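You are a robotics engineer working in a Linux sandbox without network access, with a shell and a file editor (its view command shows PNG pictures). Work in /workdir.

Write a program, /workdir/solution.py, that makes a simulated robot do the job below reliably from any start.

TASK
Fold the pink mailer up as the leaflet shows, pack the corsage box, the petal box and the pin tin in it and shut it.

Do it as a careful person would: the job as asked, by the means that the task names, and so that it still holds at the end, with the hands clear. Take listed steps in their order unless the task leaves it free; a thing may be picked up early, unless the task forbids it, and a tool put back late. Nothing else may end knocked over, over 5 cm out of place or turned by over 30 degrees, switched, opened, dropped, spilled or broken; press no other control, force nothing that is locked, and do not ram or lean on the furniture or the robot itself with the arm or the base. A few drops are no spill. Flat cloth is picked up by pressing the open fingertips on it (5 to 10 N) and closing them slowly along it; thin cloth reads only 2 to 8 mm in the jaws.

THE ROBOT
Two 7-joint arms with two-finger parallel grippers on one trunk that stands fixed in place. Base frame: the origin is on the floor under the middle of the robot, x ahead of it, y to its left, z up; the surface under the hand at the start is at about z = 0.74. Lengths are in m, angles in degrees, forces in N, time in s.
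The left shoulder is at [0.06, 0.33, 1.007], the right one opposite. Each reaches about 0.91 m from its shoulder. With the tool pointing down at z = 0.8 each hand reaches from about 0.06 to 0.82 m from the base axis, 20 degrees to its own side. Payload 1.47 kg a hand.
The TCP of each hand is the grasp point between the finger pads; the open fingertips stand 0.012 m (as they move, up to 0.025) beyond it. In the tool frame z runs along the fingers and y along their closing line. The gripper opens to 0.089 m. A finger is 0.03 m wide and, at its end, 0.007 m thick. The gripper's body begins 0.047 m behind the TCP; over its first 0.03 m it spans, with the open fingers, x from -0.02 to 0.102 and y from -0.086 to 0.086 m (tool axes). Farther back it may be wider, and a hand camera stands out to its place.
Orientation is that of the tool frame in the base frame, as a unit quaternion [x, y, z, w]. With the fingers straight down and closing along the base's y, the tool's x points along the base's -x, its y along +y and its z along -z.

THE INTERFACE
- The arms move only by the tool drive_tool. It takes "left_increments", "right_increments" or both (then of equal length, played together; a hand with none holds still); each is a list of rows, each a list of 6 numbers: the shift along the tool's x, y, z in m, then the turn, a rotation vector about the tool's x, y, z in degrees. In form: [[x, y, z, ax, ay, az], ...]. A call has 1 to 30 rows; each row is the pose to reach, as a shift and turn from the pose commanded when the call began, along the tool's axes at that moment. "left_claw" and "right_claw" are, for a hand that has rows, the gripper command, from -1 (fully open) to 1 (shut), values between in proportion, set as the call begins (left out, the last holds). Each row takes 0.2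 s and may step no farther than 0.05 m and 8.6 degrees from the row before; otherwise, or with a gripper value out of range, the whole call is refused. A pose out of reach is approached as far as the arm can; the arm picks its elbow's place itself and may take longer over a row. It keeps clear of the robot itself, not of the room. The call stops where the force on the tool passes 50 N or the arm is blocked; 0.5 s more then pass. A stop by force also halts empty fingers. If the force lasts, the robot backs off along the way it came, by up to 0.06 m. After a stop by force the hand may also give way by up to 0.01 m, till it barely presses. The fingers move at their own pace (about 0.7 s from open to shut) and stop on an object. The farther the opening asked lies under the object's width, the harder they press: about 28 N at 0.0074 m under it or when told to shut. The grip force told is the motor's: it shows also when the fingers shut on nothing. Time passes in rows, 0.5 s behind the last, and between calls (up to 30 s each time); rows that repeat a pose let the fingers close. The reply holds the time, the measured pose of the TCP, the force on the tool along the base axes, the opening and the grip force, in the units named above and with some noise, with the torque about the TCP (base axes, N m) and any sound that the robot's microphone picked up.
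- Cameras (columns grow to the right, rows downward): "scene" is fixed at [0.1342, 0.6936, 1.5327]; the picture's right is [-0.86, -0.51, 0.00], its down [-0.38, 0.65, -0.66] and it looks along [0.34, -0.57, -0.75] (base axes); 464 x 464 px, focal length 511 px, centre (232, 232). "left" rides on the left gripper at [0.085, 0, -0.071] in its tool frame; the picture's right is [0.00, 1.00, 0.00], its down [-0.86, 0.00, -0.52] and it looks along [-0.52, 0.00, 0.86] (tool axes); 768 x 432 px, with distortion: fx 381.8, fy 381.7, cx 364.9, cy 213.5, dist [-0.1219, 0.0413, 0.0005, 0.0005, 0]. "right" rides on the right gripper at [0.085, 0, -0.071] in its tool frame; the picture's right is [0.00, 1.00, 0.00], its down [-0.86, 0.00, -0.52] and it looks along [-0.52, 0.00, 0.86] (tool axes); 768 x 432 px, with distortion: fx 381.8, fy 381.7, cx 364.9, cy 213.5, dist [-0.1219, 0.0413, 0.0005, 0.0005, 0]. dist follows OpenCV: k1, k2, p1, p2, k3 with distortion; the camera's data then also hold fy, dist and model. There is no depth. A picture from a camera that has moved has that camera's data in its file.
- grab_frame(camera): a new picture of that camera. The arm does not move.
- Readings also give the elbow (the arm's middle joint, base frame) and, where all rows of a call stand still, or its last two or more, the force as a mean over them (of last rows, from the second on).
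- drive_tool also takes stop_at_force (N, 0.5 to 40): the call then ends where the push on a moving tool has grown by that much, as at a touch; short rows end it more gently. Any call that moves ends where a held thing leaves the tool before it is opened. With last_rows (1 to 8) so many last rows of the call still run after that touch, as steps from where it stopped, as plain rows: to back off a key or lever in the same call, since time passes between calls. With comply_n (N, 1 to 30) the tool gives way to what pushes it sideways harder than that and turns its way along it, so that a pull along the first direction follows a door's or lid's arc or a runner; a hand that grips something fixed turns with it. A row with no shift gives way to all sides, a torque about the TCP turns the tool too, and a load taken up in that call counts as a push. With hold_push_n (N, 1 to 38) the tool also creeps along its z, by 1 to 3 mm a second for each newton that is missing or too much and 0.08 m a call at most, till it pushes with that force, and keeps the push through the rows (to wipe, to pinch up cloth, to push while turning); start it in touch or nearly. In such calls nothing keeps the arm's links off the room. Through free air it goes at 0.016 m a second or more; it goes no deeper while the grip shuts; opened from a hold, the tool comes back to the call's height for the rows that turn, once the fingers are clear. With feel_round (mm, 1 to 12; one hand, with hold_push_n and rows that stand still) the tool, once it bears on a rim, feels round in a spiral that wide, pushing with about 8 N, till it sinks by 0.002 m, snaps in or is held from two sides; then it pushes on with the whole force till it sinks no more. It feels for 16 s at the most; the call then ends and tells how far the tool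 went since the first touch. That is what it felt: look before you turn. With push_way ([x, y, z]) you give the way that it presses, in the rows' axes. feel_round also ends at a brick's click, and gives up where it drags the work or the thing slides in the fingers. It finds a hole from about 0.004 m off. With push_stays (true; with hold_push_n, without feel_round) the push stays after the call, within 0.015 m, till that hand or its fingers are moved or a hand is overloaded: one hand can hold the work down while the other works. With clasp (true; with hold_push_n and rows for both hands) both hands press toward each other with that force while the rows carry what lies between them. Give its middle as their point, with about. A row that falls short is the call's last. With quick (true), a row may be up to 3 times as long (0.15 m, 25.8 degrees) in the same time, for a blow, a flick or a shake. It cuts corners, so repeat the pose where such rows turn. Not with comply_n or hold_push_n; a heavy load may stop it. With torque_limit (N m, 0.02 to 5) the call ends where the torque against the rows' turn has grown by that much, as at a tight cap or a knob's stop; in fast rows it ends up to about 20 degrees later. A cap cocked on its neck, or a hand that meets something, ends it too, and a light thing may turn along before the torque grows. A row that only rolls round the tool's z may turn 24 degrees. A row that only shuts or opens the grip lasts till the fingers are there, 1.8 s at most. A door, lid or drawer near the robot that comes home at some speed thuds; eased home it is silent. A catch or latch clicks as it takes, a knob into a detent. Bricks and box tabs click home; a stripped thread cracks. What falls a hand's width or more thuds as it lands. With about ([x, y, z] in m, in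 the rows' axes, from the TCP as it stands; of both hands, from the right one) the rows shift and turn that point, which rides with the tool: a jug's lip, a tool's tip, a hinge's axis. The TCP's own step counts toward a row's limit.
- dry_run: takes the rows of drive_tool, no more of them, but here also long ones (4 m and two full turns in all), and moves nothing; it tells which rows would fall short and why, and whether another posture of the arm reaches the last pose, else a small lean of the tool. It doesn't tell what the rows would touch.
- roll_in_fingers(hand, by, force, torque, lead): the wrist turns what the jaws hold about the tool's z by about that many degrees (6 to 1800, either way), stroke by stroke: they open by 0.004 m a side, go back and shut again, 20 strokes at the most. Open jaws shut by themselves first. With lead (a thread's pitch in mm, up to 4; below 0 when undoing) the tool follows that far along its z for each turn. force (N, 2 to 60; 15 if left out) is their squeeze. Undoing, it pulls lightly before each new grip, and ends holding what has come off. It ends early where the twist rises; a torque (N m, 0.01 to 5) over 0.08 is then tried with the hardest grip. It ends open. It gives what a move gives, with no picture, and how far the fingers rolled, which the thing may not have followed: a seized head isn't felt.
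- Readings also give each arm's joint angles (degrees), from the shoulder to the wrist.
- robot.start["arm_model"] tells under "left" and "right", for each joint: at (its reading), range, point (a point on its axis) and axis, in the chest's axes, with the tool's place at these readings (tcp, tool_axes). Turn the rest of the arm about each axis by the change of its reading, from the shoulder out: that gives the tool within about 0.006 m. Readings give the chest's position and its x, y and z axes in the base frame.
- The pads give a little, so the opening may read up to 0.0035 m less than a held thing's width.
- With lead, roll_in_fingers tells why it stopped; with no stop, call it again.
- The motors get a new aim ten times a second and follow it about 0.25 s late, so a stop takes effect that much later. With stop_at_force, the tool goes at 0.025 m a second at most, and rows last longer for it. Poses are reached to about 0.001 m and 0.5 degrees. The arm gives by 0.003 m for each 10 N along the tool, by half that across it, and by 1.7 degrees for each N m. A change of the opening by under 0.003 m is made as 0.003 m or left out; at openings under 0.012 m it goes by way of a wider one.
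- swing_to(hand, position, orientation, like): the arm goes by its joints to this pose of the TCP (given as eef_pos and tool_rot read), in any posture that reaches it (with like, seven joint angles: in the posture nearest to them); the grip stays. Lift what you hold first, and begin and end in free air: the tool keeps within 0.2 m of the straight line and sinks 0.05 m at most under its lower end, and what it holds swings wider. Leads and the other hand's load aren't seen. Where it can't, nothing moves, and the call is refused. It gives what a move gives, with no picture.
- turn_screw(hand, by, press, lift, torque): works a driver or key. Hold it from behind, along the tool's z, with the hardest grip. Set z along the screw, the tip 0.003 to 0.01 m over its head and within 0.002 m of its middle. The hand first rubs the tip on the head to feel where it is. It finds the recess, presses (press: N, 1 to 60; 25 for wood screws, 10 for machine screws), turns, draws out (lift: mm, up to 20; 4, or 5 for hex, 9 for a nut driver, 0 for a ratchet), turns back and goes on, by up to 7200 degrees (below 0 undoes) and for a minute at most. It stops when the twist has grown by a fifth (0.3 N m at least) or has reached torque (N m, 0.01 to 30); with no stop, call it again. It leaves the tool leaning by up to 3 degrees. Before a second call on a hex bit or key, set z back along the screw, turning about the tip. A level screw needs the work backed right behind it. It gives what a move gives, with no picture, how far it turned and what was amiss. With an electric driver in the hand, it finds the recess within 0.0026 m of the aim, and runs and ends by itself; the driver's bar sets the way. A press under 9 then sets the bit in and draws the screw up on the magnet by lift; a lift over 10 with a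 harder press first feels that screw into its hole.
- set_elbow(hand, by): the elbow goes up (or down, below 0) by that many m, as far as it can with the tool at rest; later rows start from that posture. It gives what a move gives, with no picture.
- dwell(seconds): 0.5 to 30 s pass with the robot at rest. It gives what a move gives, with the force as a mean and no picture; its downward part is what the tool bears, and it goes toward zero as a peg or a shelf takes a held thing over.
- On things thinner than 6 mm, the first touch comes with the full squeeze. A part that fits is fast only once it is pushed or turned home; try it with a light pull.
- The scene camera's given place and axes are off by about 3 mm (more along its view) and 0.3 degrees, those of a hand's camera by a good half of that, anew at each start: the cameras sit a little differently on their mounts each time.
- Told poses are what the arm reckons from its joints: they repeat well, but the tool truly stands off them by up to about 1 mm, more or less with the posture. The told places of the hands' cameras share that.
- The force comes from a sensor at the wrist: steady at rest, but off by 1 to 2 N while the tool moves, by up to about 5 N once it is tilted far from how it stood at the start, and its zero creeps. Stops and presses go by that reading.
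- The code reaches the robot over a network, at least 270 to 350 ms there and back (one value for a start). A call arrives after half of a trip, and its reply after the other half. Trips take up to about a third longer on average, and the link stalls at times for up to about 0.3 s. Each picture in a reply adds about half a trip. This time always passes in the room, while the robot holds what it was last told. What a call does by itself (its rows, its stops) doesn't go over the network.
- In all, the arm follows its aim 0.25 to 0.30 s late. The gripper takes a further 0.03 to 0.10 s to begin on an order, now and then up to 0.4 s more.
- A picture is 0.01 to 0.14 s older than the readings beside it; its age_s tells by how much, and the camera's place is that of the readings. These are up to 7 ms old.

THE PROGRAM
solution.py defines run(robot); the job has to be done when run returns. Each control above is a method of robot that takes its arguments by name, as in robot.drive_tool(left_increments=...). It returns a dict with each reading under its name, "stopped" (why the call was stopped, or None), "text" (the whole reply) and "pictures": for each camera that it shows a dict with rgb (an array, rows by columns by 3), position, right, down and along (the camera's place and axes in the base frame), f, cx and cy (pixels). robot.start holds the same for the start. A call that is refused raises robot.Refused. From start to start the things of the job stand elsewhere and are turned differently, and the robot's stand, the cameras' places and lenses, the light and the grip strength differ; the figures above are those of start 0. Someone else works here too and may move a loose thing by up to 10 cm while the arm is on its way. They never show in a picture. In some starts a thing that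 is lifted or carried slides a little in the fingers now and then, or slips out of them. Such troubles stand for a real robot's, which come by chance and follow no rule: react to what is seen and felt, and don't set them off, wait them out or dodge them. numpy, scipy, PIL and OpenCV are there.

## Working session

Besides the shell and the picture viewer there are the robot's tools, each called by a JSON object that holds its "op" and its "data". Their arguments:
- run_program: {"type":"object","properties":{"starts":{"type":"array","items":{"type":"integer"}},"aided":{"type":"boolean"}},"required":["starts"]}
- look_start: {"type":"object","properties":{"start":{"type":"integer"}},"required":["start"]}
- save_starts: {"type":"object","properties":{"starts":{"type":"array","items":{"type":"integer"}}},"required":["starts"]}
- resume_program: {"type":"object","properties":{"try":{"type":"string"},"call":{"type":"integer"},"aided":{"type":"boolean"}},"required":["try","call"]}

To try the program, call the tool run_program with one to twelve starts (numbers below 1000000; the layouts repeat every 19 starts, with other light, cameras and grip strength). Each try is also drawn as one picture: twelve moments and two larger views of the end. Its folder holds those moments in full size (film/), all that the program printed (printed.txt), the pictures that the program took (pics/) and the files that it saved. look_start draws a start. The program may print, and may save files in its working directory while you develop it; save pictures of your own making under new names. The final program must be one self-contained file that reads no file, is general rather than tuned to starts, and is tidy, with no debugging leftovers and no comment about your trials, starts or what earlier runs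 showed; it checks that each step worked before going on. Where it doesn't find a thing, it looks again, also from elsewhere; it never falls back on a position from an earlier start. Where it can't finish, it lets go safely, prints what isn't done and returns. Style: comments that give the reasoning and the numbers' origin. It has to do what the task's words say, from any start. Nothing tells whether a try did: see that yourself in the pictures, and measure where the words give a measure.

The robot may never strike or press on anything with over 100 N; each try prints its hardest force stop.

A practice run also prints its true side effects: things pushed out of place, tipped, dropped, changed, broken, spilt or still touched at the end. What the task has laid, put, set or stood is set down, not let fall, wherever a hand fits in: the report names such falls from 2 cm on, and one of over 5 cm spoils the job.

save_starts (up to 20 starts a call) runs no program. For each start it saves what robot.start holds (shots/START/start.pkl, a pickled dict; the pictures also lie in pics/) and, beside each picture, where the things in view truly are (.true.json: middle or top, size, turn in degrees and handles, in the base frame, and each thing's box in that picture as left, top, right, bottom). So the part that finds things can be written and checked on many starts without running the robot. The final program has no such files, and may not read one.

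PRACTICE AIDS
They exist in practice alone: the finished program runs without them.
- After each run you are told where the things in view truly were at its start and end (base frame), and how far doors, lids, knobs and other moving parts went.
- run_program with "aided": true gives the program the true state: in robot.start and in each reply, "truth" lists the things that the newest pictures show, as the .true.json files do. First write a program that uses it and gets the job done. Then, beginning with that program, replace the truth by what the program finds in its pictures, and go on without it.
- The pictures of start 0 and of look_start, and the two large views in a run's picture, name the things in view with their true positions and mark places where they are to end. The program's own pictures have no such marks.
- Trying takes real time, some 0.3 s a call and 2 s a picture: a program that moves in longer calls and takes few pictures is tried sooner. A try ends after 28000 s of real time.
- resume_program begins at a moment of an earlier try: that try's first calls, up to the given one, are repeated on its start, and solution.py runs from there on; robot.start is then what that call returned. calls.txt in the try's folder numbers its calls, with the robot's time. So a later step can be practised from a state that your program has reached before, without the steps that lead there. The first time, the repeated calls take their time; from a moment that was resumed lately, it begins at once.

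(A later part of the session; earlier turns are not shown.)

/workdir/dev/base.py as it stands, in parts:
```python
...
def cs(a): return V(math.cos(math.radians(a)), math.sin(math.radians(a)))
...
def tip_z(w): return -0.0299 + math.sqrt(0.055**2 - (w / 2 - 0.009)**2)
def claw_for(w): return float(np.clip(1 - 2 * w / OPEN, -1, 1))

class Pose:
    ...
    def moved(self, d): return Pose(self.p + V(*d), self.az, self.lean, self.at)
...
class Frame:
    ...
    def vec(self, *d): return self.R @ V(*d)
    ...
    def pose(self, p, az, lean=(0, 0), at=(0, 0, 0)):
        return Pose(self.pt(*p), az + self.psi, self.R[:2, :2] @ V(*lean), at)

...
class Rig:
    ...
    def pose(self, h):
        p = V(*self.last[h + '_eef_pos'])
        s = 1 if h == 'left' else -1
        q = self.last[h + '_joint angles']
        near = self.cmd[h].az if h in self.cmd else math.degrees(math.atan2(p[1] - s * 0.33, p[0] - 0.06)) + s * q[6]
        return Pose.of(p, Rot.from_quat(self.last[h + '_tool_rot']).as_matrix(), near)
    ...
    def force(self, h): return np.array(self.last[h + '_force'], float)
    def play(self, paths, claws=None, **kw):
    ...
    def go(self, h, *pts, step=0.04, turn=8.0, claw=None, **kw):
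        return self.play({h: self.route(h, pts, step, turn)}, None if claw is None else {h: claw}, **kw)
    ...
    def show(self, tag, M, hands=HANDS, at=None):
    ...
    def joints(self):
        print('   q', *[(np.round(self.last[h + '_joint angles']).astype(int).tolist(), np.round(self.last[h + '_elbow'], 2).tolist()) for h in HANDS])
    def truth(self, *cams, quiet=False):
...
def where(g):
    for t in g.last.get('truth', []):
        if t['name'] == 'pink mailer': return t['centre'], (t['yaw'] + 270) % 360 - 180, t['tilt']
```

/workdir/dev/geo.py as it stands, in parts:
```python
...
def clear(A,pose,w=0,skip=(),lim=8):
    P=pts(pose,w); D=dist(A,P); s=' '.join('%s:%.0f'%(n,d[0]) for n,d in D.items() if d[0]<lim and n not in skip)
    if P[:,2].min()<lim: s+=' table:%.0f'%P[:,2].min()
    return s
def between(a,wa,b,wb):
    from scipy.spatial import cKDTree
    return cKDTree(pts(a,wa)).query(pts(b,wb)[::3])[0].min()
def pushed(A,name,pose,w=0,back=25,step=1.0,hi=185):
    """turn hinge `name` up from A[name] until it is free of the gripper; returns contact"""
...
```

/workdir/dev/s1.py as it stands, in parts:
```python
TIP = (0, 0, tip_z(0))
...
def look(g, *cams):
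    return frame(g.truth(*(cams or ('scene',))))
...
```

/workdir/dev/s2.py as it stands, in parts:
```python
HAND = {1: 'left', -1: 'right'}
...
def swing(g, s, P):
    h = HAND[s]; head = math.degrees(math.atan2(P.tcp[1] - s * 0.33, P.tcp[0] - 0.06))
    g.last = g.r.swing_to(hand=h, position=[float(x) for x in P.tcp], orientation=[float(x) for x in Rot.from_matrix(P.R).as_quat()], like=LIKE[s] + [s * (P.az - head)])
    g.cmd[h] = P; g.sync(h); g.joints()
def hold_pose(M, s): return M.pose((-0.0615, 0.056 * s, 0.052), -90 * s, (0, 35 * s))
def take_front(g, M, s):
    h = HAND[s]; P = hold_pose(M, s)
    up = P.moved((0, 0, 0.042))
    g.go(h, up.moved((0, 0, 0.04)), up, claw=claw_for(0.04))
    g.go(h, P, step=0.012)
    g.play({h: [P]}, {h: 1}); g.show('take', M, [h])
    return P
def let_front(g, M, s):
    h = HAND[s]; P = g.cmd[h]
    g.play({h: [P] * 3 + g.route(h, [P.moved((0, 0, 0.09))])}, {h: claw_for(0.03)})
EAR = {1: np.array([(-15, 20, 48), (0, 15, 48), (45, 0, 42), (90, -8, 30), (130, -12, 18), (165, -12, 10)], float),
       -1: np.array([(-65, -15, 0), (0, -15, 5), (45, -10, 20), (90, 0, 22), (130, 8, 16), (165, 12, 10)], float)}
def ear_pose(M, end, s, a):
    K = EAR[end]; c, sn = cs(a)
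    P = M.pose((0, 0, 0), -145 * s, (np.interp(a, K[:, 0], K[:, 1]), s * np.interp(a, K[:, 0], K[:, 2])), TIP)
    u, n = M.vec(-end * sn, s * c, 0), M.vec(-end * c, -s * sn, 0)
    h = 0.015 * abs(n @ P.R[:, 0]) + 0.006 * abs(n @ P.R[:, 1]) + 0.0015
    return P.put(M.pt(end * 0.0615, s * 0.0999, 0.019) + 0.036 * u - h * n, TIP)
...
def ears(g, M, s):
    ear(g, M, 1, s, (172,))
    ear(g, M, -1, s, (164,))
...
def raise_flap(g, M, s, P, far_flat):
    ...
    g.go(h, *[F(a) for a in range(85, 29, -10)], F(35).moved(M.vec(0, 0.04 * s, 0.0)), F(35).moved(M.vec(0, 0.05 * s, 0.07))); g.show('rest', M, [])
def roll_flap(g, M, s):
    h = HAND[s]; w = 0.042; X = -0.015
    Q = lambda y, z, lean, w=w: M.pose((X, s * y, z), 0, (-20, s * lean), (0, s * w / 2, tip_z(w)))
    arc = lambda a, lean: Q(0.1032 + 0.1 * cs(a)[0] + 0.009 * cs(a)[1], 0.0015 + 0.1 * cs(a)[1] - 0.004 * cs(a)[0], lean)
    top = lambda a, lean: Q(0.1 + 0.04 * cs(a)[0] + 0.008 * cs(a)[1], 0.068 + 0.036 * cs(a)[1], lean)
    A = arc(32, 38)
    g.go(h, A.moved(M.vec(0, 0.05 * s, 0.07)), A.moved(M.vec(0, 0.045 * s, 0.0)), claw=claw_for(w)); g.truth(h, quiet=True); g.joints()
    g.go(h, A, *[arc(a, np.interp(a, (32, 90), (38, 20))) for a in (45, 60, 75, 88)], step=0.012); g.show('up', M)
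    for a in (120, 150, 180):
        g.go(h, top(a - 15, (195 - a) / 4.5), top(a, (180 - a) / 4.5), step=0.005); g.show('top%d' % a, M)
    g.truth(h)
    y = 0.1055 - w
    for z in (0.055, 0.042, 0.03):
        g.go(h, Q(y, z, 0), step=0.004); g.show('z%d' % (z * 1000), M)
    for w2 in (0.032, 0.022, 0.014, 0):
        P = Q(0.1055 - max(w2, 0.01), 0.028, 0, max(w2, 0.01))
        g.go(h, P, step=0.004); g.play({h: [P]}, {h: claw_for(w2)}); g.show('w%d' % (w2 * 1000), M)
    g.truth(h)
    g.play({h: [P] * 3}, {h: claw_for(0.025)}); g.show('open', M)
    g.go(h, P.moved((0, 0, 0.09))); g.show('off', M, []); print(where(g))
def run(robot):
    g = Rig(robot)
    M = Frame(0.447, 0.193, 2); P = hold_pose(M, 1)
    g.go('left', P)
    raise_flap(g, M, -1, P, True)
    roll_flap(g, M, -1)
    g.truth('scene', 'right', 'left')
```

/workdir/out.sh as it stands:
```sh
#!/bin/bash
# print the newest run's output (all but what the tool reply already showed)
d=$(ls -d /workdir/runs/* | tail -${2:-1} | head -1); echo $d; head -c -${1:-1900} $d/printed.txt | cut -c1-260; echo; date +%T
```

```bash
cd /workdir/dev; cat > p_in.py <<'EOF'
from geo import *
exec(open('s1.py').read()); exec(open('s2.py').read())
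M=Frame(0,0,0,0); H=hold_pose(M,-1)
EAR[1]=np.array([(-15, 15, 50), (0, 12, 50), (45, -8, 45), (90, -15, 32), (130, -16, 18), (165, -16, 10)], float)
for bw,lid in ((87,-8),(88,-16)):
  A=dict(FW=90,BW=bw,lid=lid,LFE=-36,LBE=-37,LLW=7)
  P=ear_pose(M,1,1,-15)
  print(' | '.join(clear(A,P.moved(d),0,[],10) for d in ((.05,.07,.07),(.052,.04,.015),(.051,.02,.007),(.05,.006,0),(.035,.004,0),(.02,.002,0))))
  A['LBE']=-20
  for a in range(-15,176,10):
    P=ear_pose(M,1,1,a); hit=pushed(A,'LBE',P)
    print('  %4.0f -> %4.0f'%(a,A['LBE']),None if hit is None else 'rho %.0f z %.0f'%(hit[0][1]-99.9,hit[1][2]),clear(A,P,0,['LBE','floor'],12),'holder %.0f'%between(P,0,H,3))
  A['LBE']=85
  for a in (45,90,110,130,150,165):
    P=ear_pose(M,-1,1,a); print('  front',a,clear(A,P,0,['LFE','floor','LOW'],12))
EOF
python3 p_in.py
```

```text
 |  |  |  table:7 | LBE:8 table:7 | LBE:-1 table:7
   -15 ->   -9 rho 45 z 27  table:7 holder 187
    -5 ->   -1 rho 34 z 25  table:7 holder 185
     5 ->    8 rho 36 z 24  table:7 holder 181
    15 ->   18 rho 38 z 23  table:8 holder 174
    25 ->   28 rho 41 z 22 LOW:9 LLW:9 table:9 holder 168
    35 ->   37 rho 43 z 21 LOW:7 LLW:10 table:10 holder 161
    45 ->   48 rho 36 z 27 LOW:8 table:11 holder 155
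    55 ->   57 rho 39 z 27 LOW:8 LLW:12 table:11 holder 147
    65 ->   67 rho 41 z 26 LOW:9 LLW:11 holder 138
    75 ->   77 rho 43 z 25 LOW:10 LLW:7 holder 128
    85 ->   86 rho 46 z 24 LOW:11 LLW:6 holder 118
    95 ->   96 rho 48 z 24 LOW:11 LLW:11 holder 107
   105 ->  106 rho 49 z 23  holder 95
   115 ->  116 rho 51 z 22  holder 82
   125 ->  127 rho 27 z 36  holder 69
   135 ->  136 rho 29 z 36 lid:12 holder 61
   145 ->  145 rho 25 z 22 lid:10 holder 55
   155 ->  155 rho 26 z 23 BW:12 lid:7 holder 49
   165 ->  165 rho 29 z 23 BW:8 lid:3 LLW:10 holder 46
   175 ->  175 rho 31 z 23 BW:4 lid:-1 LLW:6 holder 44
  front 45 
  front 90 
  front 110 LBE:8
  front 130 LBE:8
  front 150 
  front 165 FW:9
 |  |  |  table:7 | LBE:9 table:7 | LBE:-1 table:7
   -15 ->   -9 rho 45 z 27  table:7 holder 187
    -5 ->   -2 rho 34 z 25  table:7 holder 185
     5 ->    8 rho 36 z 24  table:7 holder 181
    15 ->   17 rho 38 z 23  table:8 holder 174
    25 ->   27 rho 41 z 22 LOW:9 LLW:8 table:9 holder 168
    35 ->   37 rho 43 z 21 LOW:7 table:10 holder 161
    45 ->   47 rho 36 z 27 LOW:8 table:11 holder 155
    55 ->   57 rho 38 z 27 LOW:8 table:11 holder 147
    65 ->   67 rho 41 z 26 LOW:9 holder 138
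    75 ->   77 rho 43 z 25 LOW:10 LLW:9 holder 128
    85 ->   86 rho 45 z 24 LOW:11 LLW:10 holder 118
    95 ->   96 rho 47 z 24 LOW:11 holder 107
   105 ->  106 rho 49 z 23  holder 95
   115 ->  116 rho 50 z 22  holder 82
   125 ->  128 rho 26 z 36  holder 69
   135 ->  137 rho 28 z 36  holder 61
   145 ->  146 rho 30 z 36  holder 55
   155 ->  155 rho 26 z 23 BW:12 lid:11 holder 49
   165 ->  165 rho 28 z 23 BW:8 lid:7 holder 46
   175 ->  175 rho 31 z 23 BW:3 lid:3 holder 44
  front 45 
  front 90 
  front 110 LBE:7
  front 130 LBE:7
  front 150 
  front 165 FW:9
```

```bash
cd /workdir && tail -4 runs/025_start0/calls.txt && cd dev && python3 - <<'EOF'
s=open('s2.py').read()
s=s.replace("[(-15, 20, 48), (0, 15, 48), (45, 0, 42), (90, -8, 30), (130, -12, 18), (165, -12, 10)]","[(-15, 15, 50), (0, 12, 50), (45, -8, 45), (90, -16, 32), (130, -18, 18), (165, -20, 10)]")
s=s.replace("""        g.go(h, Q(y, z, 0), step=0.004); g.show('z%d' % (z * 1000), M)
""","""        g.go(h, Q(y, z, 0), step=0.004); g.show('z%d' % (z * 1000), M)
        if g.force(h)[2] > 18: return
""")
s=s[:s.index('def run(robot)')]+'''def run(robot):
    g = Rig(robot)
    M = Frame(0.405, 0.193, 2)
    g.go('left', g.cmd['left'].moved((0, 0.05, 0.03)))
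    swing(g, 1, M.pose((0.06, 0.24, 0.14), -145, (10, 35)))
    P = g.cmd['right']
    g.go('right', P.moved((0.04, 0, 0)), step=0.01)
    let_front(g, M, -1)
    M = look(g, 'right'); P = take_front(g, M, -1); g.go('right', P.moved((0, 0, -0.003)))
    ears(g, M, 1)
    g.go('right', P); let_front(g, M, -1)
    g.go('right', M.pose((0.02, -0.22, 0.13), 145, (10, -35)))
    M = look(g, 'left', 'scene'); P = take_front(g, M, 1); g.go('left', P.moved((0, 0, -0.003)))
    ears(g, M, -1)
    g.go('right', M.pose((-0.05, -0.2, 0.15), 90, (-10, -30)))
    raise_flap(g, M, -1, P, True)
    roll_flap(g, M, -1)
    g.truth('scene', 'right', 'left')
'''
open('s2.py','w').write(s)
EOF
cd ..; cat dev/base.py dev/s1.py dev/s2.py > solution.py
```

```text
52 116.8 s drive_tool
53 120.6 s dwell
54 121.0 s grab_frame
55 121.5 s grab_frame
```

{"op": "resume_program", "data": {"try": "025_start0", "call": 55, "aided": true}}

```text
start 0: the program ran to its end; ended at 262 s after 73 calls; force stops 0; side effects: mailer front is still touched; picture: runs/026_start0/film.png
truly, at the start (base frame, m): pink mailer middle [0.419, 0.2, 0.741], turned -79.0 degrees; corsage box middle [0.517, -0.177, 0.756], turned -90.0 degrees; pink mailer inside top [0.423, 0.201, 0.743], turned -79.0 degrees; petal box middle [0.432, -0.177, 0.755], turned -90.0 degrees; pin tin middle [0.347, -0.177, 0.754], turned -90.0 degrees; order board middle [0.432, -0.177, 0.743], turned -90.0 degrees; pink mailer front wall middle [0.328, 0.183, 0.741], turned to 0.0 degrees (shut 90.0, open 0.0); pink mailer back wall middle [0.511, 0.217, 0.741], turned to -0.0 degrees (shut 90.0, open 0.0); pink mailer left outer wall middle [0.394, 0.333, 0.741], turned to 0.0 degrees (shut 90.0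, open 0.0); pink mailer left front ear middle [0.306, 0.309, 0.741], turned to -0.0 degrees (shut 90.0, open 0.0); pink mailer right outer wall middle [0.444, 0.067, 0.741], turned to 0.0 degrees (shut 90.0, open 0.0); pink mailer left back ear middle [0.486, 0.342, 0.741], turned to 0.0 degrees (shut 90.0, open 0.0); pink mailer left wall top middle [0.388, 0.367, 0.741], turned to 0.0 degrees (shut 90.0, open 0.0); pink mailer right front ear middle [0.352, 0.058, 0.741], turned to -0.0 degrees (shut 90.0, open 0.0); pink mailer right back ear middle [0.533, 0.092, 0.741], turned to 0.0 degrees (shut 90.0, open 0.0); pink mailer right wall top middle [0.45, 0.033, 0.741], turned to 0.0 degrees (shut 90.0, open 0.0)
truly, at the end (base frame, m): pink mailer middle [0.451, 0.192, 0.742], turned -88.0 degrees; corsage box middle [0.517, -0.177, 0.756], turned -90.0 degrees; pink mailer inside top [0.455, 0.192, 0.744], turned -88.0 degrees; petal box middle [0.432, -0.177, 0.755], turned -90.0 degrees; pin tin middle [0.347, -0.177, 0.754], turned -90.0 degrees; pink mailer front wall middle [0.389, 0.19, 0.773], turned to 89.3 degrees (shut 90.0, open 0.0); pink mailer left front ear middle [0.391, 0.316, 0.772], turned to 15.3 degrees (shut 90.0, open 0.0); pink mailer right inner wall middle [0.456, 0.078, 0.813], turned to 63.4 degrees (shut 90.0, open 0.0); pink mailer right wall top middle [0.458, 0.05, 0.796], turned to 37.8 degrees (shut 90.0, open 0.0); pink mailer left back ear middle [0.485, 0.297, 0.775], turned to 82.4 degrees (shut 90.0, open 0.0); pink mailer left outer wall middle [0.445, 0.327, 0.742], turned to 0.6 degrees (shut 90.0, open 0.0); pink mailer right lid wing middle [0.541, 0.081, 0.864], turned to 0.7 degrees (shut 90.0, open 0.0); pink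 mailer right outer wall middle [0.457, 0.069, 0.768], turned to 51.5 degrees (shut 90.0, open 0.0); pink mailer right back ear middle [0.494, 0.09, 0.776], turned to 81.4 degrees (shut 90.0, open 0.0); pink mailer back wall middle [0.517, 0.195, 0.774], turned to 82.9 degrees (shut 90.0, open 0.0); pink mailer left wall top middle [0.444, 0.362, 0.742], turned to 1.1 degrees (shut 90.0, open 0.0)
truly, parts that move: pink mailer front wall turns from 90 (shut) to 0 (open) degrees: 0 at the start, 0 to 93.6 on the way, 89.3 at the end; pink mailer back wall turns from 90 (shut) to 0 (open) degrees: -0 at the start, -0 to 162 on the way, 82.9 at the end; pink mailer left outer wall turns from 90 (shut) to 0 (open) degrees: 0 at the start, -0.8 to 4.7 on the way, 0.6 at the end; pink mailer left front ear turns from 90 (shut) to 0 (open) degrees: -0 at the start, -36 to 46.4 on the way, 15.3 at the end; pink mailer right outer wall turns from 90 (shut) to 0 (open) degrees: 0 at the start, 0 to 90.4 on the way, 51.5 at the end; pink mailer left back ear turns from 90 (shut) to 0 (open) degrees: 0 at the start, -74.2 to 159.9 on the way, 82.4 at the end; pink mailer left wall top turns from 90 (shut) to 0 (open) degrees: 0 at the start, 0 to 3 on the way, 1.1 at the end; pink mailer right front ear turns from 90 (shut) to 0 (open) degrees: -0 at the start, -36 to 172 on the way, 89.5 at the end
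=242.3 | l p=[-57.4  54.5  52.8] e=[ 4.1 -1.5  4.8] F=[-1.9  1.2 10.9] w=2.8 | r p=[-13.2 -63.6  46.5] e=[ 1.8 -0.1  4.5] F=[ 2.  -1.1  7.3] w=43.9 | BW=81.0 FW=89.2 LBE=82.4 LFE=15.3 LIW=1.2 LOW=0.7 LWT=1.1 lid=-8.0 RBE=94.2 RFE=92.2 RIW=64.7 RLW=0.7 ROW=90.4 RWT=68.5
z30        t=244.6 | l p=[-57.4  54.6  52.8] e=[ 4.1 -1.4  4.8] F=[-1.7  0.4 10.3] w=2.8 | r p=[-13.7 -64.4  34.5] e=[ 1.3 -0.9  4.5] F=[ 1.3 -2.7  7.7] w=43.9 | BW=81.5 FW=89.1 LBE=82.4 LFE=15.3 LIW=1.2 LOW=0.7 LWT=1.1 lid=-8.0 RBE=92.9 RFE=91.5 RIW=84.9 RLW=0.7 ROW=90.4 RWT=67.6
stopped: stopped in row 2 (right hand): the held thing left the tool; the commanded pose is now the measured one
w32        t=247.7 | l p=[-57.4  54.4  52.9] e=[ 4.1 -1.6  4.9] F=[-0.2 -0.5  1.2] w=2.8 | r p=[-15.1 -73.7  28.2] e=[-0.1 -0.2  0.2] F=[-1.   0.3  1.6] w=32.4 | BW=82.1 FW=89.0 LBE=82.4 LFE=15.3 LIW=1.2 LOW=0.7 LWT=1.1 lid=-8.0 RBE=89.3 RFE=90.2 RIW=83.8 RLW=0.7 ROW=88.5 RWT=68.9
w22        t=250.5 | l p=[-57.5  54.5  53.1] e=[ 4.  -1.5  5.1] F=[-0.4 -0.3  1.8] w=2.8 | r p=[-14.6 -83.5  27.9] e=[ 0.4 -0.  -0.1] F=[0.2 0.9 0.2] w=20.7 | BW=82.1 FW=89.0 LBE=82.4 LFE=15.3 LIW=1.2 LOW=0.7 LWT=1.1 lid=-8.0 RBE=89.4 RFE=90.2 RIW=97.1 RLW=0.7 ROW=89.1 RWT=68.2
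w14        t=253.5 | l p=[-57.7  54.3  53.2] e=[ 3.8 -1.7  5.2] F=[-0.7 -0.8  2.7] w=3.2 | r p=[-15.  -91.3  27.8] e=[-0.   0.2 -0.2] F=[0.4 1.2 0.2] w=12.9 | BW=82.5 FW=88.9 LBE=82.4 LFE=15.3 LIW=1.2 LOW=0.7 LWT=1.1 lid=-8.0 RBE=89.7 RFE=89.5 RIW=106.6 RLW=0.7 ROW=89.7 RWT=68.6
w0         t=256.0 | l p=[-57.4  54.4  53.1] e=[ 4.1 -1.6  5.1] F=[-0.2 -1.1  2. ] w=3.2 | r p=[-14.7 -95.   27.4] e=[ 0.3  0.5 -0.6] F=[-0.3  1.4  0.2] w=9.7 | BW=83.0 FW=89.0 LBE=82.4 LFE=15.3 LIW=1.2 LOW=0.7 LWT=1.1 lid=-8.0 RBE=89.6 RFE=89.6 RIW=111.0 RLW=0.7 ROW=90.0 RWT=69.0
   T ([0.451, 0.192, 0.742], -88.0, 0) BW=83 FW=89 LBE=82 LFE=15 LIW=1 LOW=1 LWT=1 lid=-8 RBE=90 RFE=90 RIW=111 RLW=1 ROW=90 RWT=69
open       t=258.5 | l p=[-57.5  54.4  52.9] e=[ 4.  -1.6  4.9] F=[-0.3 -0.4  1.3] w=2.8 | r p=[-14.7 -94.9  28.8] e=[0.3 0.6 0.8] F=[0.9 1.5 1.3] w=25.5 | BW=83.1 FW=89.1 LBE=82.4 LFE=15.3 LIW=1.2 LOW=0.7 LWT=1.1 lid=-8.0 RBE=89.4 RFE=89.5 RIW=104.9 RLW=0.7 ROW=89.2 RWT=63.3
off        t=260.1 | BW=82.9 FW=89.0 LBE=82.4 LFE=15.3 LIW=1.2 LOW=0.6 LWT=1.1 lid=-8.1 RBE=81.4 RFE=89.5 RIW=63.4 RLW=0.7 ROW=51.5 RWT=37.8
([0.451, 0.192, 0.742], 2.0, 0)
   T ([0.451, 0.192, 0.742], -88.0, 0) BW=83 FW=89 LBE=82 LFE=15 LIW=1 LLW=7 LOW=1 LWT=1 lid=-8 RBE=81 RIW=63 RLW=1 ROW=52 RWT=38
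```

```bash
cd /workdir && ./out.sh | grep -v "^   q"
```

```text
/workdir/runs/026_start0
   T ([0.445, 0.192, 0.741], -88.0, 0) BW=87 FW=87 LBE=-37 LLW=7 LOW=1 lid=-8 RBE=-37 RFE=-36 RLW=1
take       t=135.4 | r p=[-61.3 -56.   51.3] e=[ 0.2  0.  -0.7] F=[-0.4  0.   0.3] w=2.8 | BW=85.9 FW=89.8 LBE=-36.9 LLW=7.2 LOW=0.5 lid=-8.1 RBE=-36.8 RFE=-35.9 RLW=0.7
in         t=142.1 | l p=[ 86.4 131.3  19.4] e=[0.4 0.7 0.4] F=[-0.9  0.3  0.9] w=0.0 | BW=85.7 FW=89.9 LBE=-13.4 LOW=0.5 lid=-8.1 RBE=-36.8 RFE=-35.9 RLW=0.7
a172       t=146.9 | l p=[40.7 66.8 19.2] e=[-0.3  0.4  0.2] F=[-0.5  0.2  0.9] w=0.0 | BW=80.6 FW=90.0 LBE=159.9 LFE=-36.0 LOW=0.5 lid=-8.1 RBE=-36.7 RFE=-35.9
     rest 83.0 ([0.446, 0.192, 0.742], 2.0, 0)
in         t=156.7 | l p=[-101.2   99.    19.8] e=[ 0.3 -0.4  0.8] F=[ 0.2 -0.1  0.7] w=0.0 | BW=80.7 FW=89.9 LBE=83.0 LFE=-36.0 LOW=0.5 lid=-8.1 RBE=-33.7 RFE=-35.9 RLW=0.7
   >> left hand out of reach, approached as far as the arm can: row 7 (row 7: the arm would meet the robot's body; short by 0.007 m and 2.0 degrees)
a164       t=159.7 | l p=[-80.6 134.8  19.9] e=[0. 0. 0.] F=[-0.1 -0.2  0.7] w=0.0 | BW=80.6 FW=89.9 LBE=82.9 LFE=-4.8 LOW=0.5 lid=-8.1 RBE=-33.4 RFE=-35.9 RLW=0.7
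   >> left hand out of reach, approached as far as the arm can: row 9 (row 9: joint 7 at its end (1 is at the shoulder); short by 0.007 m and 2.0 degrees)
     rest 46.4 ([0.462, 0.172, 0.742], -10.0, 0)
   T ([0.445, 0.191, 0.741], -88.0, 0) FW=87 LBE=82 LFE=16 LLW=7 LWT=0 lid=-8 RBE=-34 RFE=-36 RLW=1 ROW=1
take       t=178.5 | l p=[-58.8  54.3  54.2] e=[ 2.7 -1.7  2.2] F=[-0.4  0.2  1.1] w=2.8 | BW=81.8 FW=89.0 LBE=82.4 LFE=15.5 LWT=0.5 lid=-8.1 RBE=-34.2 RFE=-35.7 RLW=0.7
in         t=184.4 | r p=[  86.3 -129.9   18.3] e=[ 0.4  0.7 -0.7] F=[ 0.7 -0.3  0.1] w=0.0 | BW=82.6 FW=89.6 LBE=82.4 LFE=15.5 LWT=0.5 lid=-8.1 RBE=1.1 RFE=-35.7 RLW=0.7
a172       t=189.7 | r p=[ 41.1 -65.6  18.4] e=[ 0.1  0.8 -0.6] F=[-0.6 -0.7  0.4] w=0.0 | BW=80.2 FW=89.4 LBE=82.4 LFE=15.5 LWT=0.5 lid=-8.1 RBE=152.1 RFE=-35.7 RLW=0.7
     rest 83.0 ([0.451, 0.192, 0.741], 3.0, 0)
   >> right hand out of reach, approached as far as the arm can: row 5 (row 5: the arm would meet the robot's body; short by 0.008 m and 2.0 degrees)
in         t=199.1 | r p=[-101.4  -99.9   19.4] e=[ 0.1 -0.5  0.4] F=[0.1 0.1 0.2] w=0.0 | BW=79.5 FW=89.3 LBE=82.4 LFE=15.5 LWT=0.5 RBE=79.1 RFE=-35.7
a164       t=204.6 | r p=[-34.4 -71.   19.4] e=[ 0.7 -0.9  0.4] F=[ 1.4 -0.1  0.5] w=0.0 | BW=79.5 FW=89.2 LBE=82.4 LFE=15.5 LWT=0.5 RBE=79.1 RFE=172.0
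     rest 90.3 ([0.451, 0.192, 0.742], 2.0, 0)
lifted     t=214.7 | l p=[-58.6  67.8  84.7] e=[ 2.9 -1.2  1.4] F=[-0.9  0.6  1.4] w=2.8 | r p=[ -20.2 -260.7   44.8] e=[-0.2 -1.   0.9] F=[ 0.1 -0.2 -0.1] w=0.0 | BW=79.5 FW=81.2 LBE=82.4 LFE=15.5 LOW=4.7 LWT=3.0 RFE=90.2
([0.449, 0.195, 0.776], 2.0, 13)
   T ([0.449, 0.195, 0.776], -88.0, 13) BW=80 FW=81 LBE=82 LFE=16 LIW=2 LOW=5 LWT=3 lid=-8 RBE=79 RFE=90
under      t=216.2 | r p=[ -20.  -214.7   40.3] e=[0.  0.1 0.4] F=[0.3 0.3 0.2] w=0.0 | BW=79.5 FW=81.2 LBE=82.4 LFE=15.5 LOW=4.7 LWT=3.0 RFE=90.2
down       t=219.4 | l p=[-57.9  54.3  53.1] e=[ 3.6 -1.7  5.1] F=[-3.2  0.4 12.3] w=3.2 | r p=[ -20.2 -193.    64.3] e=[-0.2 -0.6  0.4] F=[-0.  -0.8 -0.8] w=0.0 | BW=79.5 FW=89.4 LBE=82.4 LFE=15.4 LIW=1.2 LOW=0.8 LWT=1.2 RBE=79.0 RFE=90.2 RIW=5.8 RLW=0.7 ROW=
([0.451, 0.192, 0.742], 3.0, 0)
up         t=222.8 | l p=[-57.7  54.4  53. ] e=[ 3.8 -1.6  5. ] F=[-2.8  0.9 11.9] w=3.2 | r p=[-19.8 -97.5  96.6] e=[ 0.2 -0.6  0.3] F=[-0.2 -2.6  0.4] w=0.0 | BW=79.3 FW=89.3 LBE=82.4 LFE=15.3 LIW=1.2 LOW=0.8 LWT=1.2 lid=-8.1 RBE=90.1 RFE=90.2 RIW=6.2 RLW=0.
([0.451, 0.192, 0.742], 3.0, 0)
rest       t=225.6 | BW=79.3 FW=89.3 LBE=82.4 LFE=15.3 LIW=1.2 LLW=7.1 LOW=0.8 LWT=1.2 lid=-8.1 RFE=90.2 RIW=1.4 ROW=43.0 RWT=1.3
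up         t=231.7 | l p=[-57.5  54.4  52.9] e=[ 4.  -1.6  4.9] F=[-2.1  0.3 11.2] w=3.2 | r p=[ -15.3 -116.1  101.5] e=[-0.3 -0.5  0.2] F=[-0.2 -0.8  0.7] w=41.6 | BW=79.0 FW=89.2 LBE=82.4 LFE=15.3 LOW=0.8 LWT=1.2 RBE=88.7 RFE=90.2 RIW=2.9 RLW=0.7 ROW=86.7 RW
top120     t=234.0 | l p=[-57.5  54.4  52.9] e=[ 4.  -1.6  4.9] F=[-2.3  0.1 11.4] w=3.2 | r p=[-14.  -87.2 100.4] e=[ 1.  -0.2  1.2] F=[ 0.9 -1.8  2.7] w=42.1 | BW=79.0 FW=89.2 LBE=82.4 LFE=15.3 LOW=0.8 LWT=1.2 RBE=90.5 RFE=90.2 RIW=12.8 RLW=0.7 ROW=90.4 RWT=
top150     t=236.2 | l p=[-57.4  54.5  52.9] e=[ 4.1 -1.5  4.9] F=[-2.1  0.6 11.7] w=3.2 | r p=[-14.7 -69.9  87.9] e=[ 0.3 -0.5  1.9] F=[ 0.4 -1.2  2.9] w=42.3 | BW=79.1 FW=89.2 LBE=82.4 LFE=15.3 LOW=0.8 LWT=1.1 RBE=92.4 RFE=90.2 RIW=12.8 RLW=0.7 ROW=90.4 RWT=
top180     t=238.1 | l p=[-57.4  54.5  52.9] e=[ 4.1 -1.5  4.9] F=[-2.2  0.8 11.9] w=3.2 | r p=[-14.3 -60.9  70.7] e=[ 0.7 -0.9  2.7] F=[ 0.9 -2.3  4.7] w=43.2 | BW=80.1 FW=89.2 LBE=82.4 LFE=15.3 LOW=0.8 LWT=1.1 RBE=95.9 RFE=90.2 RIW=15.5 RLW=0.7 ROW=90.4 RWT=
   T ([0.451, 0.192, 0.742], -87.0, 0) BW=80 FW=89 LBE=82 LFE=15 LIW=1 LOW=1 LWT=1 lid=-8 RBE=96 RFE=90 RIW=15 RLW=1 ROW=90 RWT=68
z55        t=240.5 | l p=[-57.4  54.5  52.8] e=[ 4.1 -1.5  4.8] F=[-2.2 -0.1 10.4] w=3.2 | r p=[-14.6 -63.6  58.4] e=[ 0.4 -0.1  3.4] F=[2.1 0.9 4.3] w=43.2 | BW=80.8 FW=89.2 LBE=82.4 LFE=15.3 LIW=1.2 LOW=0.7 LWT=1.1 lid=-8.0 RBE=96.2 RFE=91.3 RIW=40.4 RLW=0.7
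z42        t=242.3 | l p=[-57.4  54.5  52.8] e=[ 4.1 -1.5  4.8] F=[-1.9  1.2 10.9] w=2.8 | r p=[-13.2 -63.6  46.5] e=[ 1.8 -0.1  4.5] F=[ 2.  -1.1  7.3] w=43.9 | BW=81.0 FW=89.2 LBE=82.4 LFE=15.3 LIW=1.2 LOW=0.7 LWT=1.1 lid=-8.0 RBE=94.2 RFE=92.2 RIW=64.7 RLW=
z30        t=244.6 | l p=[-57.4  54.6  52.8] e=[ 4.1 -1.4  4.8] F=[-1.7  0.4 10.3] w=2.8 | r p=[-13.7 -64.4  34.5] e=[ 1.3 -0.9  4.5] F=[ 1.3 -2.7  7.7] w=43.9 | BW=81.5 FW=89.1 LBE=82.4 LFE=15.3 LIW=1.2 LOW=0.7 LWT=1.1 lid=-8.0 RBE=92.9 RFE=91.5 RIW=84.9 RLW=
stopped: stopped in row 2 (right hand): the held

18:13:07
```

```bash
cd /workdir; awk '$2>249 && $2<260' runs/026_start0/calls.txt; cat > dev/e9.py <<'EOF'
def run(robot):
    g = Rig(robot); s = -1; h = 'right'
    M = Frame(0.451, 0.192, 2)
    P = g.cmd[h]
    for k in range(1, 9):
        g.go(h, P.moved((0, 0, -0.003 * k)), step=0.0015); g.show('d%d' % (3 * k), M, [h])
        if g.force(h)[2] > 35: break
    g.truth('left', 'right')
    c = g.cmd[h]
    g.play({h: [c] * 3}, {h: claw_for(0.025)}); g.show('open', M, [h])
    g.go(h, c.moved((0, 0, 0.1))); g.show('off', M, [])
    g.truth('left', 'right')
EOF
cat dev/base.py dev/s1.py dev/e9.py > solution.py
```

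```text
118 250.5 s drive_tool
119 251.9 s drive_tool
120 253.5 s drive_tool
121 254.6 s drive_tool
122 256.0 s drive_tool
123 256.4 s grab_frame
124 258.5 s drive_tool
```

{"op": "resume_program", "data": {"try": "026_start0", "call": 123, "aided": true}}

```text
start 0: the program ran to its end; ended at 277 s after 14 calls; force stops 0; side effects: mailer front is still touched; picture: runs/027_start0/film.png
truly, at the start (base frame, m): pink mailer middle [0.419, 0.2, 0.741], turned -79.0 degrees; corsage box middle [0.517, -0.177, 0.756], turned -90.0 degrees; pink mailer inside top [0.423, 0.201, 0.743], turned -79.0 degrees; petal box middle [0.432, -0.177, 0.755], turned -90.0 degrees; pin tin middle [0.347, -0.177, 0.754], turned -90.0 degrees; order board middle [0.432, -0.177, 0.743], turned -90.0 degrees; pink mailer front wall middle [0.328, 0.183, 0.741], turned to 0.0 degrees (shut 90.0, open 0.0); pink mailer back wall middle [0.511, 0.217, 0.741], turned to -0.0 degrees (shut 90.0, open 0.0); pink mailer left outer wall middle [0.394, 0.333, 0.741], turned to 0.0 degrees (shut 90.0, open 0.0); pink mailer left front ear middle [0.306, 0.309, 0.741], turned to -0.0 degrees (shut 90.0, open 0.0); pink mailer right outer wall middle [0.444, 0.067, 0.741], turned to 0.0 degrees (shut 90.0, open 0.0); pink mailer left back ear middle [0.486, 0.342, 0.741], turned to 0.0 degrees (shut 90.0, open 0.0); pink mailer left wall top middle [0.388, 0.367, 0.741], turned to 0.0 degrees (shut 90.0, open 0.0); pink mailer right front ear middle [0.352, 0.058, 0.741], turned to -0.0 degrees (shut 90.0, open 0.0); pink mailer right back ear middle [0.533, 0.092, 0.741], turned to 0.0 degrees (shut 90.0, open 0.0); pink mailer right wall top middle [0.45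, 0.033, 0.741], turned to 0.0 degrees (shut 90.0, open 0.0)
truly, at the end (base frame, m): pink mailer middle [0.451, 0.193, 0.742], turned -88.0 degrees; corsage box middle [0.517, -0.177, 0.756], turned -90.0 degrees; pink mailer inside top [0.455, 0.193, 0.743], turned -88.0 degrees; petal box middle [0.432, -0.177, 0.755], turned -90.0 degrees; pin tin middle [0.347, -0.177, 0.754], turned -90.0 degrees; pink mailer front wall middle [0.389, 0.191, 0.773], turned to 89.2 degrees (shut 90.0, open 0.0); pink mailer right wall top middle [0.455, 0.093, 0.806], turned to 71.7 degrees (shut 90.0, open 0.0); pink mailer left front ear middle [0.402, 0.312, 0.772], turned to 42.2 degrees (shut 90.0, open 0.0); pink mailer right inner wall middle [0.454, 0.097, 0.776], turned to 107.4 degrees (shut 90.0, open 0.0); pink mailer right outer wall middle [0.455, 0.09, 0.773], turned to 89.8 degrees (shut 90.0, open 0.0); pink mailer left back ear middle [0.484, 0.298, 0.775], turned to 82.4 degrees (shut 90.0, open 0.0); pink mailer right back ear middle [0.492, 0.095, 0.775], turned to 89.6 degrees (shut 90.0, open 0.0); pink mailer right lid wing middle [0.539, 0.081, 0.863], turned to 0.6 degrees (shut 90.0, open 0.0); pink mailer left outer wall middle [0.445, 0.328, 0.742], turned to 0.7 degrees (shut 90.0, open 0.0); pink mailer back wall middle [0.516, 0.196, 0.773], turned to 83.4 degrees (shut 90.0, open 0.0); pink mailer left wall top middle [0.444, 0.363, 0.743], turned to 1.1 degrees (shut 90.0, open 0.0)
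truly, parts that move: pink mailer front wall turns from 90 (shut) to 0 (open) degrees: 0 at the start, 0 to 93.6 on the way, 89.2 at the end; pink mailer back wall turns from 90 (shut) to 0 (open) degrees: -0 at the start, -0 to 87.3 on the way, 83.4 at the end; pink mailer left outer wall turns from 90 (shut) to 0 (open) degrees: 0 at the start, -1.6 to 5.9 on the way, 0.7 at the end; pink mailer left front ear turns from 90 (shut) to 0 (open) degrees: -0 at the start, -36 to 46.4 on the way, 42.2 at the end; pink mailer right outer wall turns from 90 (shut) to 0 (open) degrees: 0 at the start, 0 to 90.4 on the way, 89.8 at the end; pink mailer left back ear turns from 90 (shut) to 0 (open) degrees: 0 at the start, -36.9 to 159.9 on the way, 82.4 at the end; pink mailer left wall top turns from 90 (shut) to 0 (open) degrees: 0 at the start, 0 to 2.5 on the way, 1.1 at the end; pink mailer right front ear turns from 90 (shut) to 0 (open) degrees: -0 at the start, -36 to 172 on the way, 89.7 at the end
d3         t=259.7 | r p=[ -30.  -100.1   49.2] e=[-0.1  0.2  2.1] F=[-1.2  2.3  3.5] w=9.2 | BW=83.2 FW=89.3 LBE=82.4 LFE=42.2 LOW=0.7 RBE=89.6 RFE=89.6 RIW=110.2 RLW=0.7 ROW=90.0 RWT=69.9
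d6         t=261.4 | r p=[ -30.  -100.1   49.2] e=[-0.1  0.2  5.1] F=[-2.1  0.9  8.5] w=9.2 | BW=83.2 FW=89.3 LBE=82.4 LFE=42.2 LOW=0.7 RBE=89.6 RFE=89.6 RIW=110.2 RLW=0.7 ROW=90.0 RWT=69.9
d9         t=263.0 | r p=[ -30.  -100.    49.2] e=[-0.1  0.3  8.1] F=[-3.4 -0.8 13.8] w=9.2 | BW=83.2 FW=89.3 LBE=82.4 LFE=42.2 LOW=0.7 RBE=89.6 RFE=89.6 RIW=110.2 RLW=0.7 ROW=90.0 RWT=69.9
d12        t=264.6 | r p=[ -29.9 -100.    49.2] e=[ 0.   0.3 11.1] F=[-3.9 -1.7 17.1] w=9.7 | BW=83.2 FW=89.3 LBE=82.4 LFE=42.2 LOW=0.7 RBE=89.6 RFE=89.6 RIW=110.2 RLW=0.7 ROW=90.0 RWT=69.9
d15        t=266.1 | r p=[-29.8 -99.9  49.2] e=[ 0.1  0.4 14.1] F=[-5.  -3.1 22.3] w=9.7 | BW=83.2 FW=89.3 LBE=82.4 LFE=42.2 LOW=0.7 RBE=89.6 RFE=89.6 RIW=110.2 RLW=0.7 ROW=90.0 RWT=69.9
d18        t=267.7 | r p=[-29.8 -99.8  49.1] e=[ 0.1  0.5 17. ] F=[-6.2 -4.6 27.4] w=9.7 | BW=83.2 FW=89.2 LBE=82.4 LFE=42.2 LOW=0.7 RBE=89.6 RFE=89.6 RIW=110.1 RLW=0.6 ROW=90.0 RWT=70.0
d21        t=269.3 | r p=[-29.7 -99.6  49. ] e=[ 0.2  0.7 19.9] F=[-7.9 -6.3 32.6] w=9.7 | BW=83.2 FW=89.2 LBE=82.4 LFE=42.2 LOW=0.7 RBE=89.6 RFE=89.6 RIW=109.8 RLW=0.6 ROW=90.0 RWT=70.2
d24        t=270.8 | r p=[-29.5 -99.1  48.6] e=[ 0.4  1.2 22.5] F=[-9.4 -7.9 37.4] w=9.7 | BW=83.2 FW=89.1 LBE=82.4 LFE=42.2 LOW=0.7 RBE=89.7 RFE=89.7 RIW=109.0 RLW=0.6 ROW=90.2 RWT=71.1
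   T ([0.451, 0.193, 0.742], -88.0, 0) BW=83 FW=89 LBE=82 LFE=42 LIW=1 LOW=1 LWT=1 lid=-8 RBE=90 RIW=108 RLW=1 ROW=90 RWT=72
open       t=274.4 | r p=[-29.4 -99.3  48.4] e=[ 0.5  1.  22.3] F=[0.  0.  0.3] w=25.3 | BW=83.4 FW=89.2 LBE=82.4 LFE=42.2 LIW=1.1 LOW=0.7 LWT=1.1 lid=-8.0 RBE=89.6 RIW=107.4 RLW=0.6 ROW=89.8 RWT=71.7
off        t=276.2 | BW=83.4 FW=89.2 LBE=82.4 LFE=42.2 LIW=1.1 LOW=0.7 LWT=1.1 lid=-8.0 RBE=89.6 RIW=107.4 RLW=0.6 ROW=89.8 RWT=71.7
   T ([0.451, 0.193, 0.742], -88.0, 0) BW=83 FW=89 LBE=82 LFE=42 LIW=1 LOW=1 LWT=1 lid=-8 RBE=90 RIW=107 RLW=1 ROW=90 RWT=72
```

```bash
cd /workdir && ./out.sh | grep -v "^   q"
```

```text
/workdir/runs/027_start0
d3         t=259.7 | r p=[ -30.  -100.1   49.2] e=[-0.1  0.2  2.1] F=[-1.2  2.3  3.5] w=9.2 | BW=83.2 FW=89.3 LBE=82.4 LFE=42.2 LOW=0.7 RBE=89.6 RFE=89.6 RIW=110.2 RLW=0.7 ROW=90.0 RWT=69.9
d6

18:15:33
```

```bash
cd /workdir; cd dev && python3 - <<'EOF'
s=open('s2.py').read()
s=s.replace("-1: np.array([(-65, -15, 0), (0, -15, 5), (45, -10, 20),","-1: np.array([(-65, -10, 0), (0, -10, 5), (45, -6, 18),")
i=s.index('def roll_flap')
s=s[:i]+'''def nudge(g, M, s):
    h = HAND[s]
    N = lambda x, y=0.135: M.pose((x, s * y, 0.13), 0, (5, s * 45), TIP)
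    g.go(h, N(0.06, 0.21).moved((0, 0, 0.03)), N(0.135, 0.19), N(0.135), claw=1)
    g.go(h, N(0.065), step=0.012); g.show('nudge', M, [h])
    g.go(h, N(0.105), N(0.105, 0.19), N(0.04, 0.22).moved((0, 0, 0.03)), step=0.025); g.show('nudged', M, [])
def roll_flap(g, M, s):
    h = HAND[s]; w = 0.042; X = -0.005
    Q = lambda y, z, lean, w=w: M.pose((X, s * y, z), 0, (-20, s * lean), (0, s * w / 2, tip_z(w)))
    arc = lambda a, lean: Q(0.1032 + 0.1 * cs(a)[0] + 0.009 * cs(a)[1], 0.0015 + 0.1 * cs(a)[1] - 0.004 * cs(a)[0], lean)
    top = lambda a, lean: Q(0.1 + 0.04 * cs(a)[0] + 0.008 * cs(a)[1], 0.07 + 0.034 * cs(a)[1], lean)
    A = arc(32, 38)
    g.go(h, A.moved(M.vec(0, 0.06 * s, 0.08)), A.moved(M.vec(0, 0.045 * s, 0.0)), claw=claw_for(w)); g.truth(h, quiet=True); g.joints()
    g.go(h, A, *[arc(a, np.interp(a, (32, 90), (38, 20))) for a in (45, 60, 75, 88)], step=0.012)
    g.go(h, *[top(a, (180 - a) / 4.5) for a in range(105, 181, 15)], step=0.006); g.show('top', M, [h])
    y = 0.1055 - w
    for z in (0.055, 0.03):
        g.go(h, Q(y, z, 0), step=0.005); g.show('z%d' % (z * 1000), M, [h])
        if g.force(h)[2] > 18: return
    for w2 in (0.032, 0.022, 0.013, 0):
        P = Q(0.1055 - max(w2, 0.0105), 0.03, 0, max(w2, 0.0105))
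        g.play({h: [P] * 2}, {h: claw_for(w2)}); g.show('w%d' % (w2 * 1000), M, [h])
    for k in (1, 2, 3):
        g.go(h, P.moved((0, 0, -0.006 * k)), step=0.002); g.show('d%d' % (6 * k), M, [h])
    g.go(h, P, step=0.006)
    g.play({h: [P] * 3}, {h: claw_for(0.025)}); g.show('open', M, [h])
    g.go(h, P.moved((0, 0, 0.1))); g.show('off', M, []); print(where(g))
def run(robot):
    g = Rig(robot)
    M = Frame(0.405, 0.193, 2)
    g.go('left', g.cmd['left'].moved((0, 0.05, 0.03)))
    swing(g, 1, M.pose((0.1, 0.26, 0.14), -145, (10, 35)))
    P = g.cmd['right']
    g.go('right', P.moved((0.075, 0, 0)), step=0.015)
    let_front(g, M, -1)
    M = look(g, 'right'); P = take_front(g, M, -1); g.go('right', P.moved((0, 0, -0.003)))
    ears(g, M, 1)
    g.go('right', P); let_front(g, M, -1)
    g.go('right', M.pose((0.02, -0.22, 0.13), 145, (10, -35)))
    M = look(g, 'left', 'scene'); P = take_front(g, M, 1); g.go('left', P.moved((0, 0, -0.003)))
    ears(g, M, -1)
    g.go('right', M.pose((-0.05, -0.2, 0.15), 90, (-10, -30)))
    raise_flap(g, M, -1, P, True)
    g.go('left', P); let_front(g, M, 1)
    g.go('left', M.pose((-0.03, 0.22, 0.15), -60, (-10, 35)))
    g.go('right', M.pose((-0.06, -0.15, 0.17), 70, (-5, -35)))
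    M = look(g, 'right', 'scene'); P = take_front(g, M, -1)
    raise_flap(g, M, 1, P, False)
    nudge(g, M, 1)
    roll_flap(g, M, 1)
    g.truth('scene', 'right', 'left')
'''
open('s2.py','w').write(s)
EOF
cd ..; cat dev/base.py dev/s1.py dev/s2.py > solution.py
```

```text
(no output)
```

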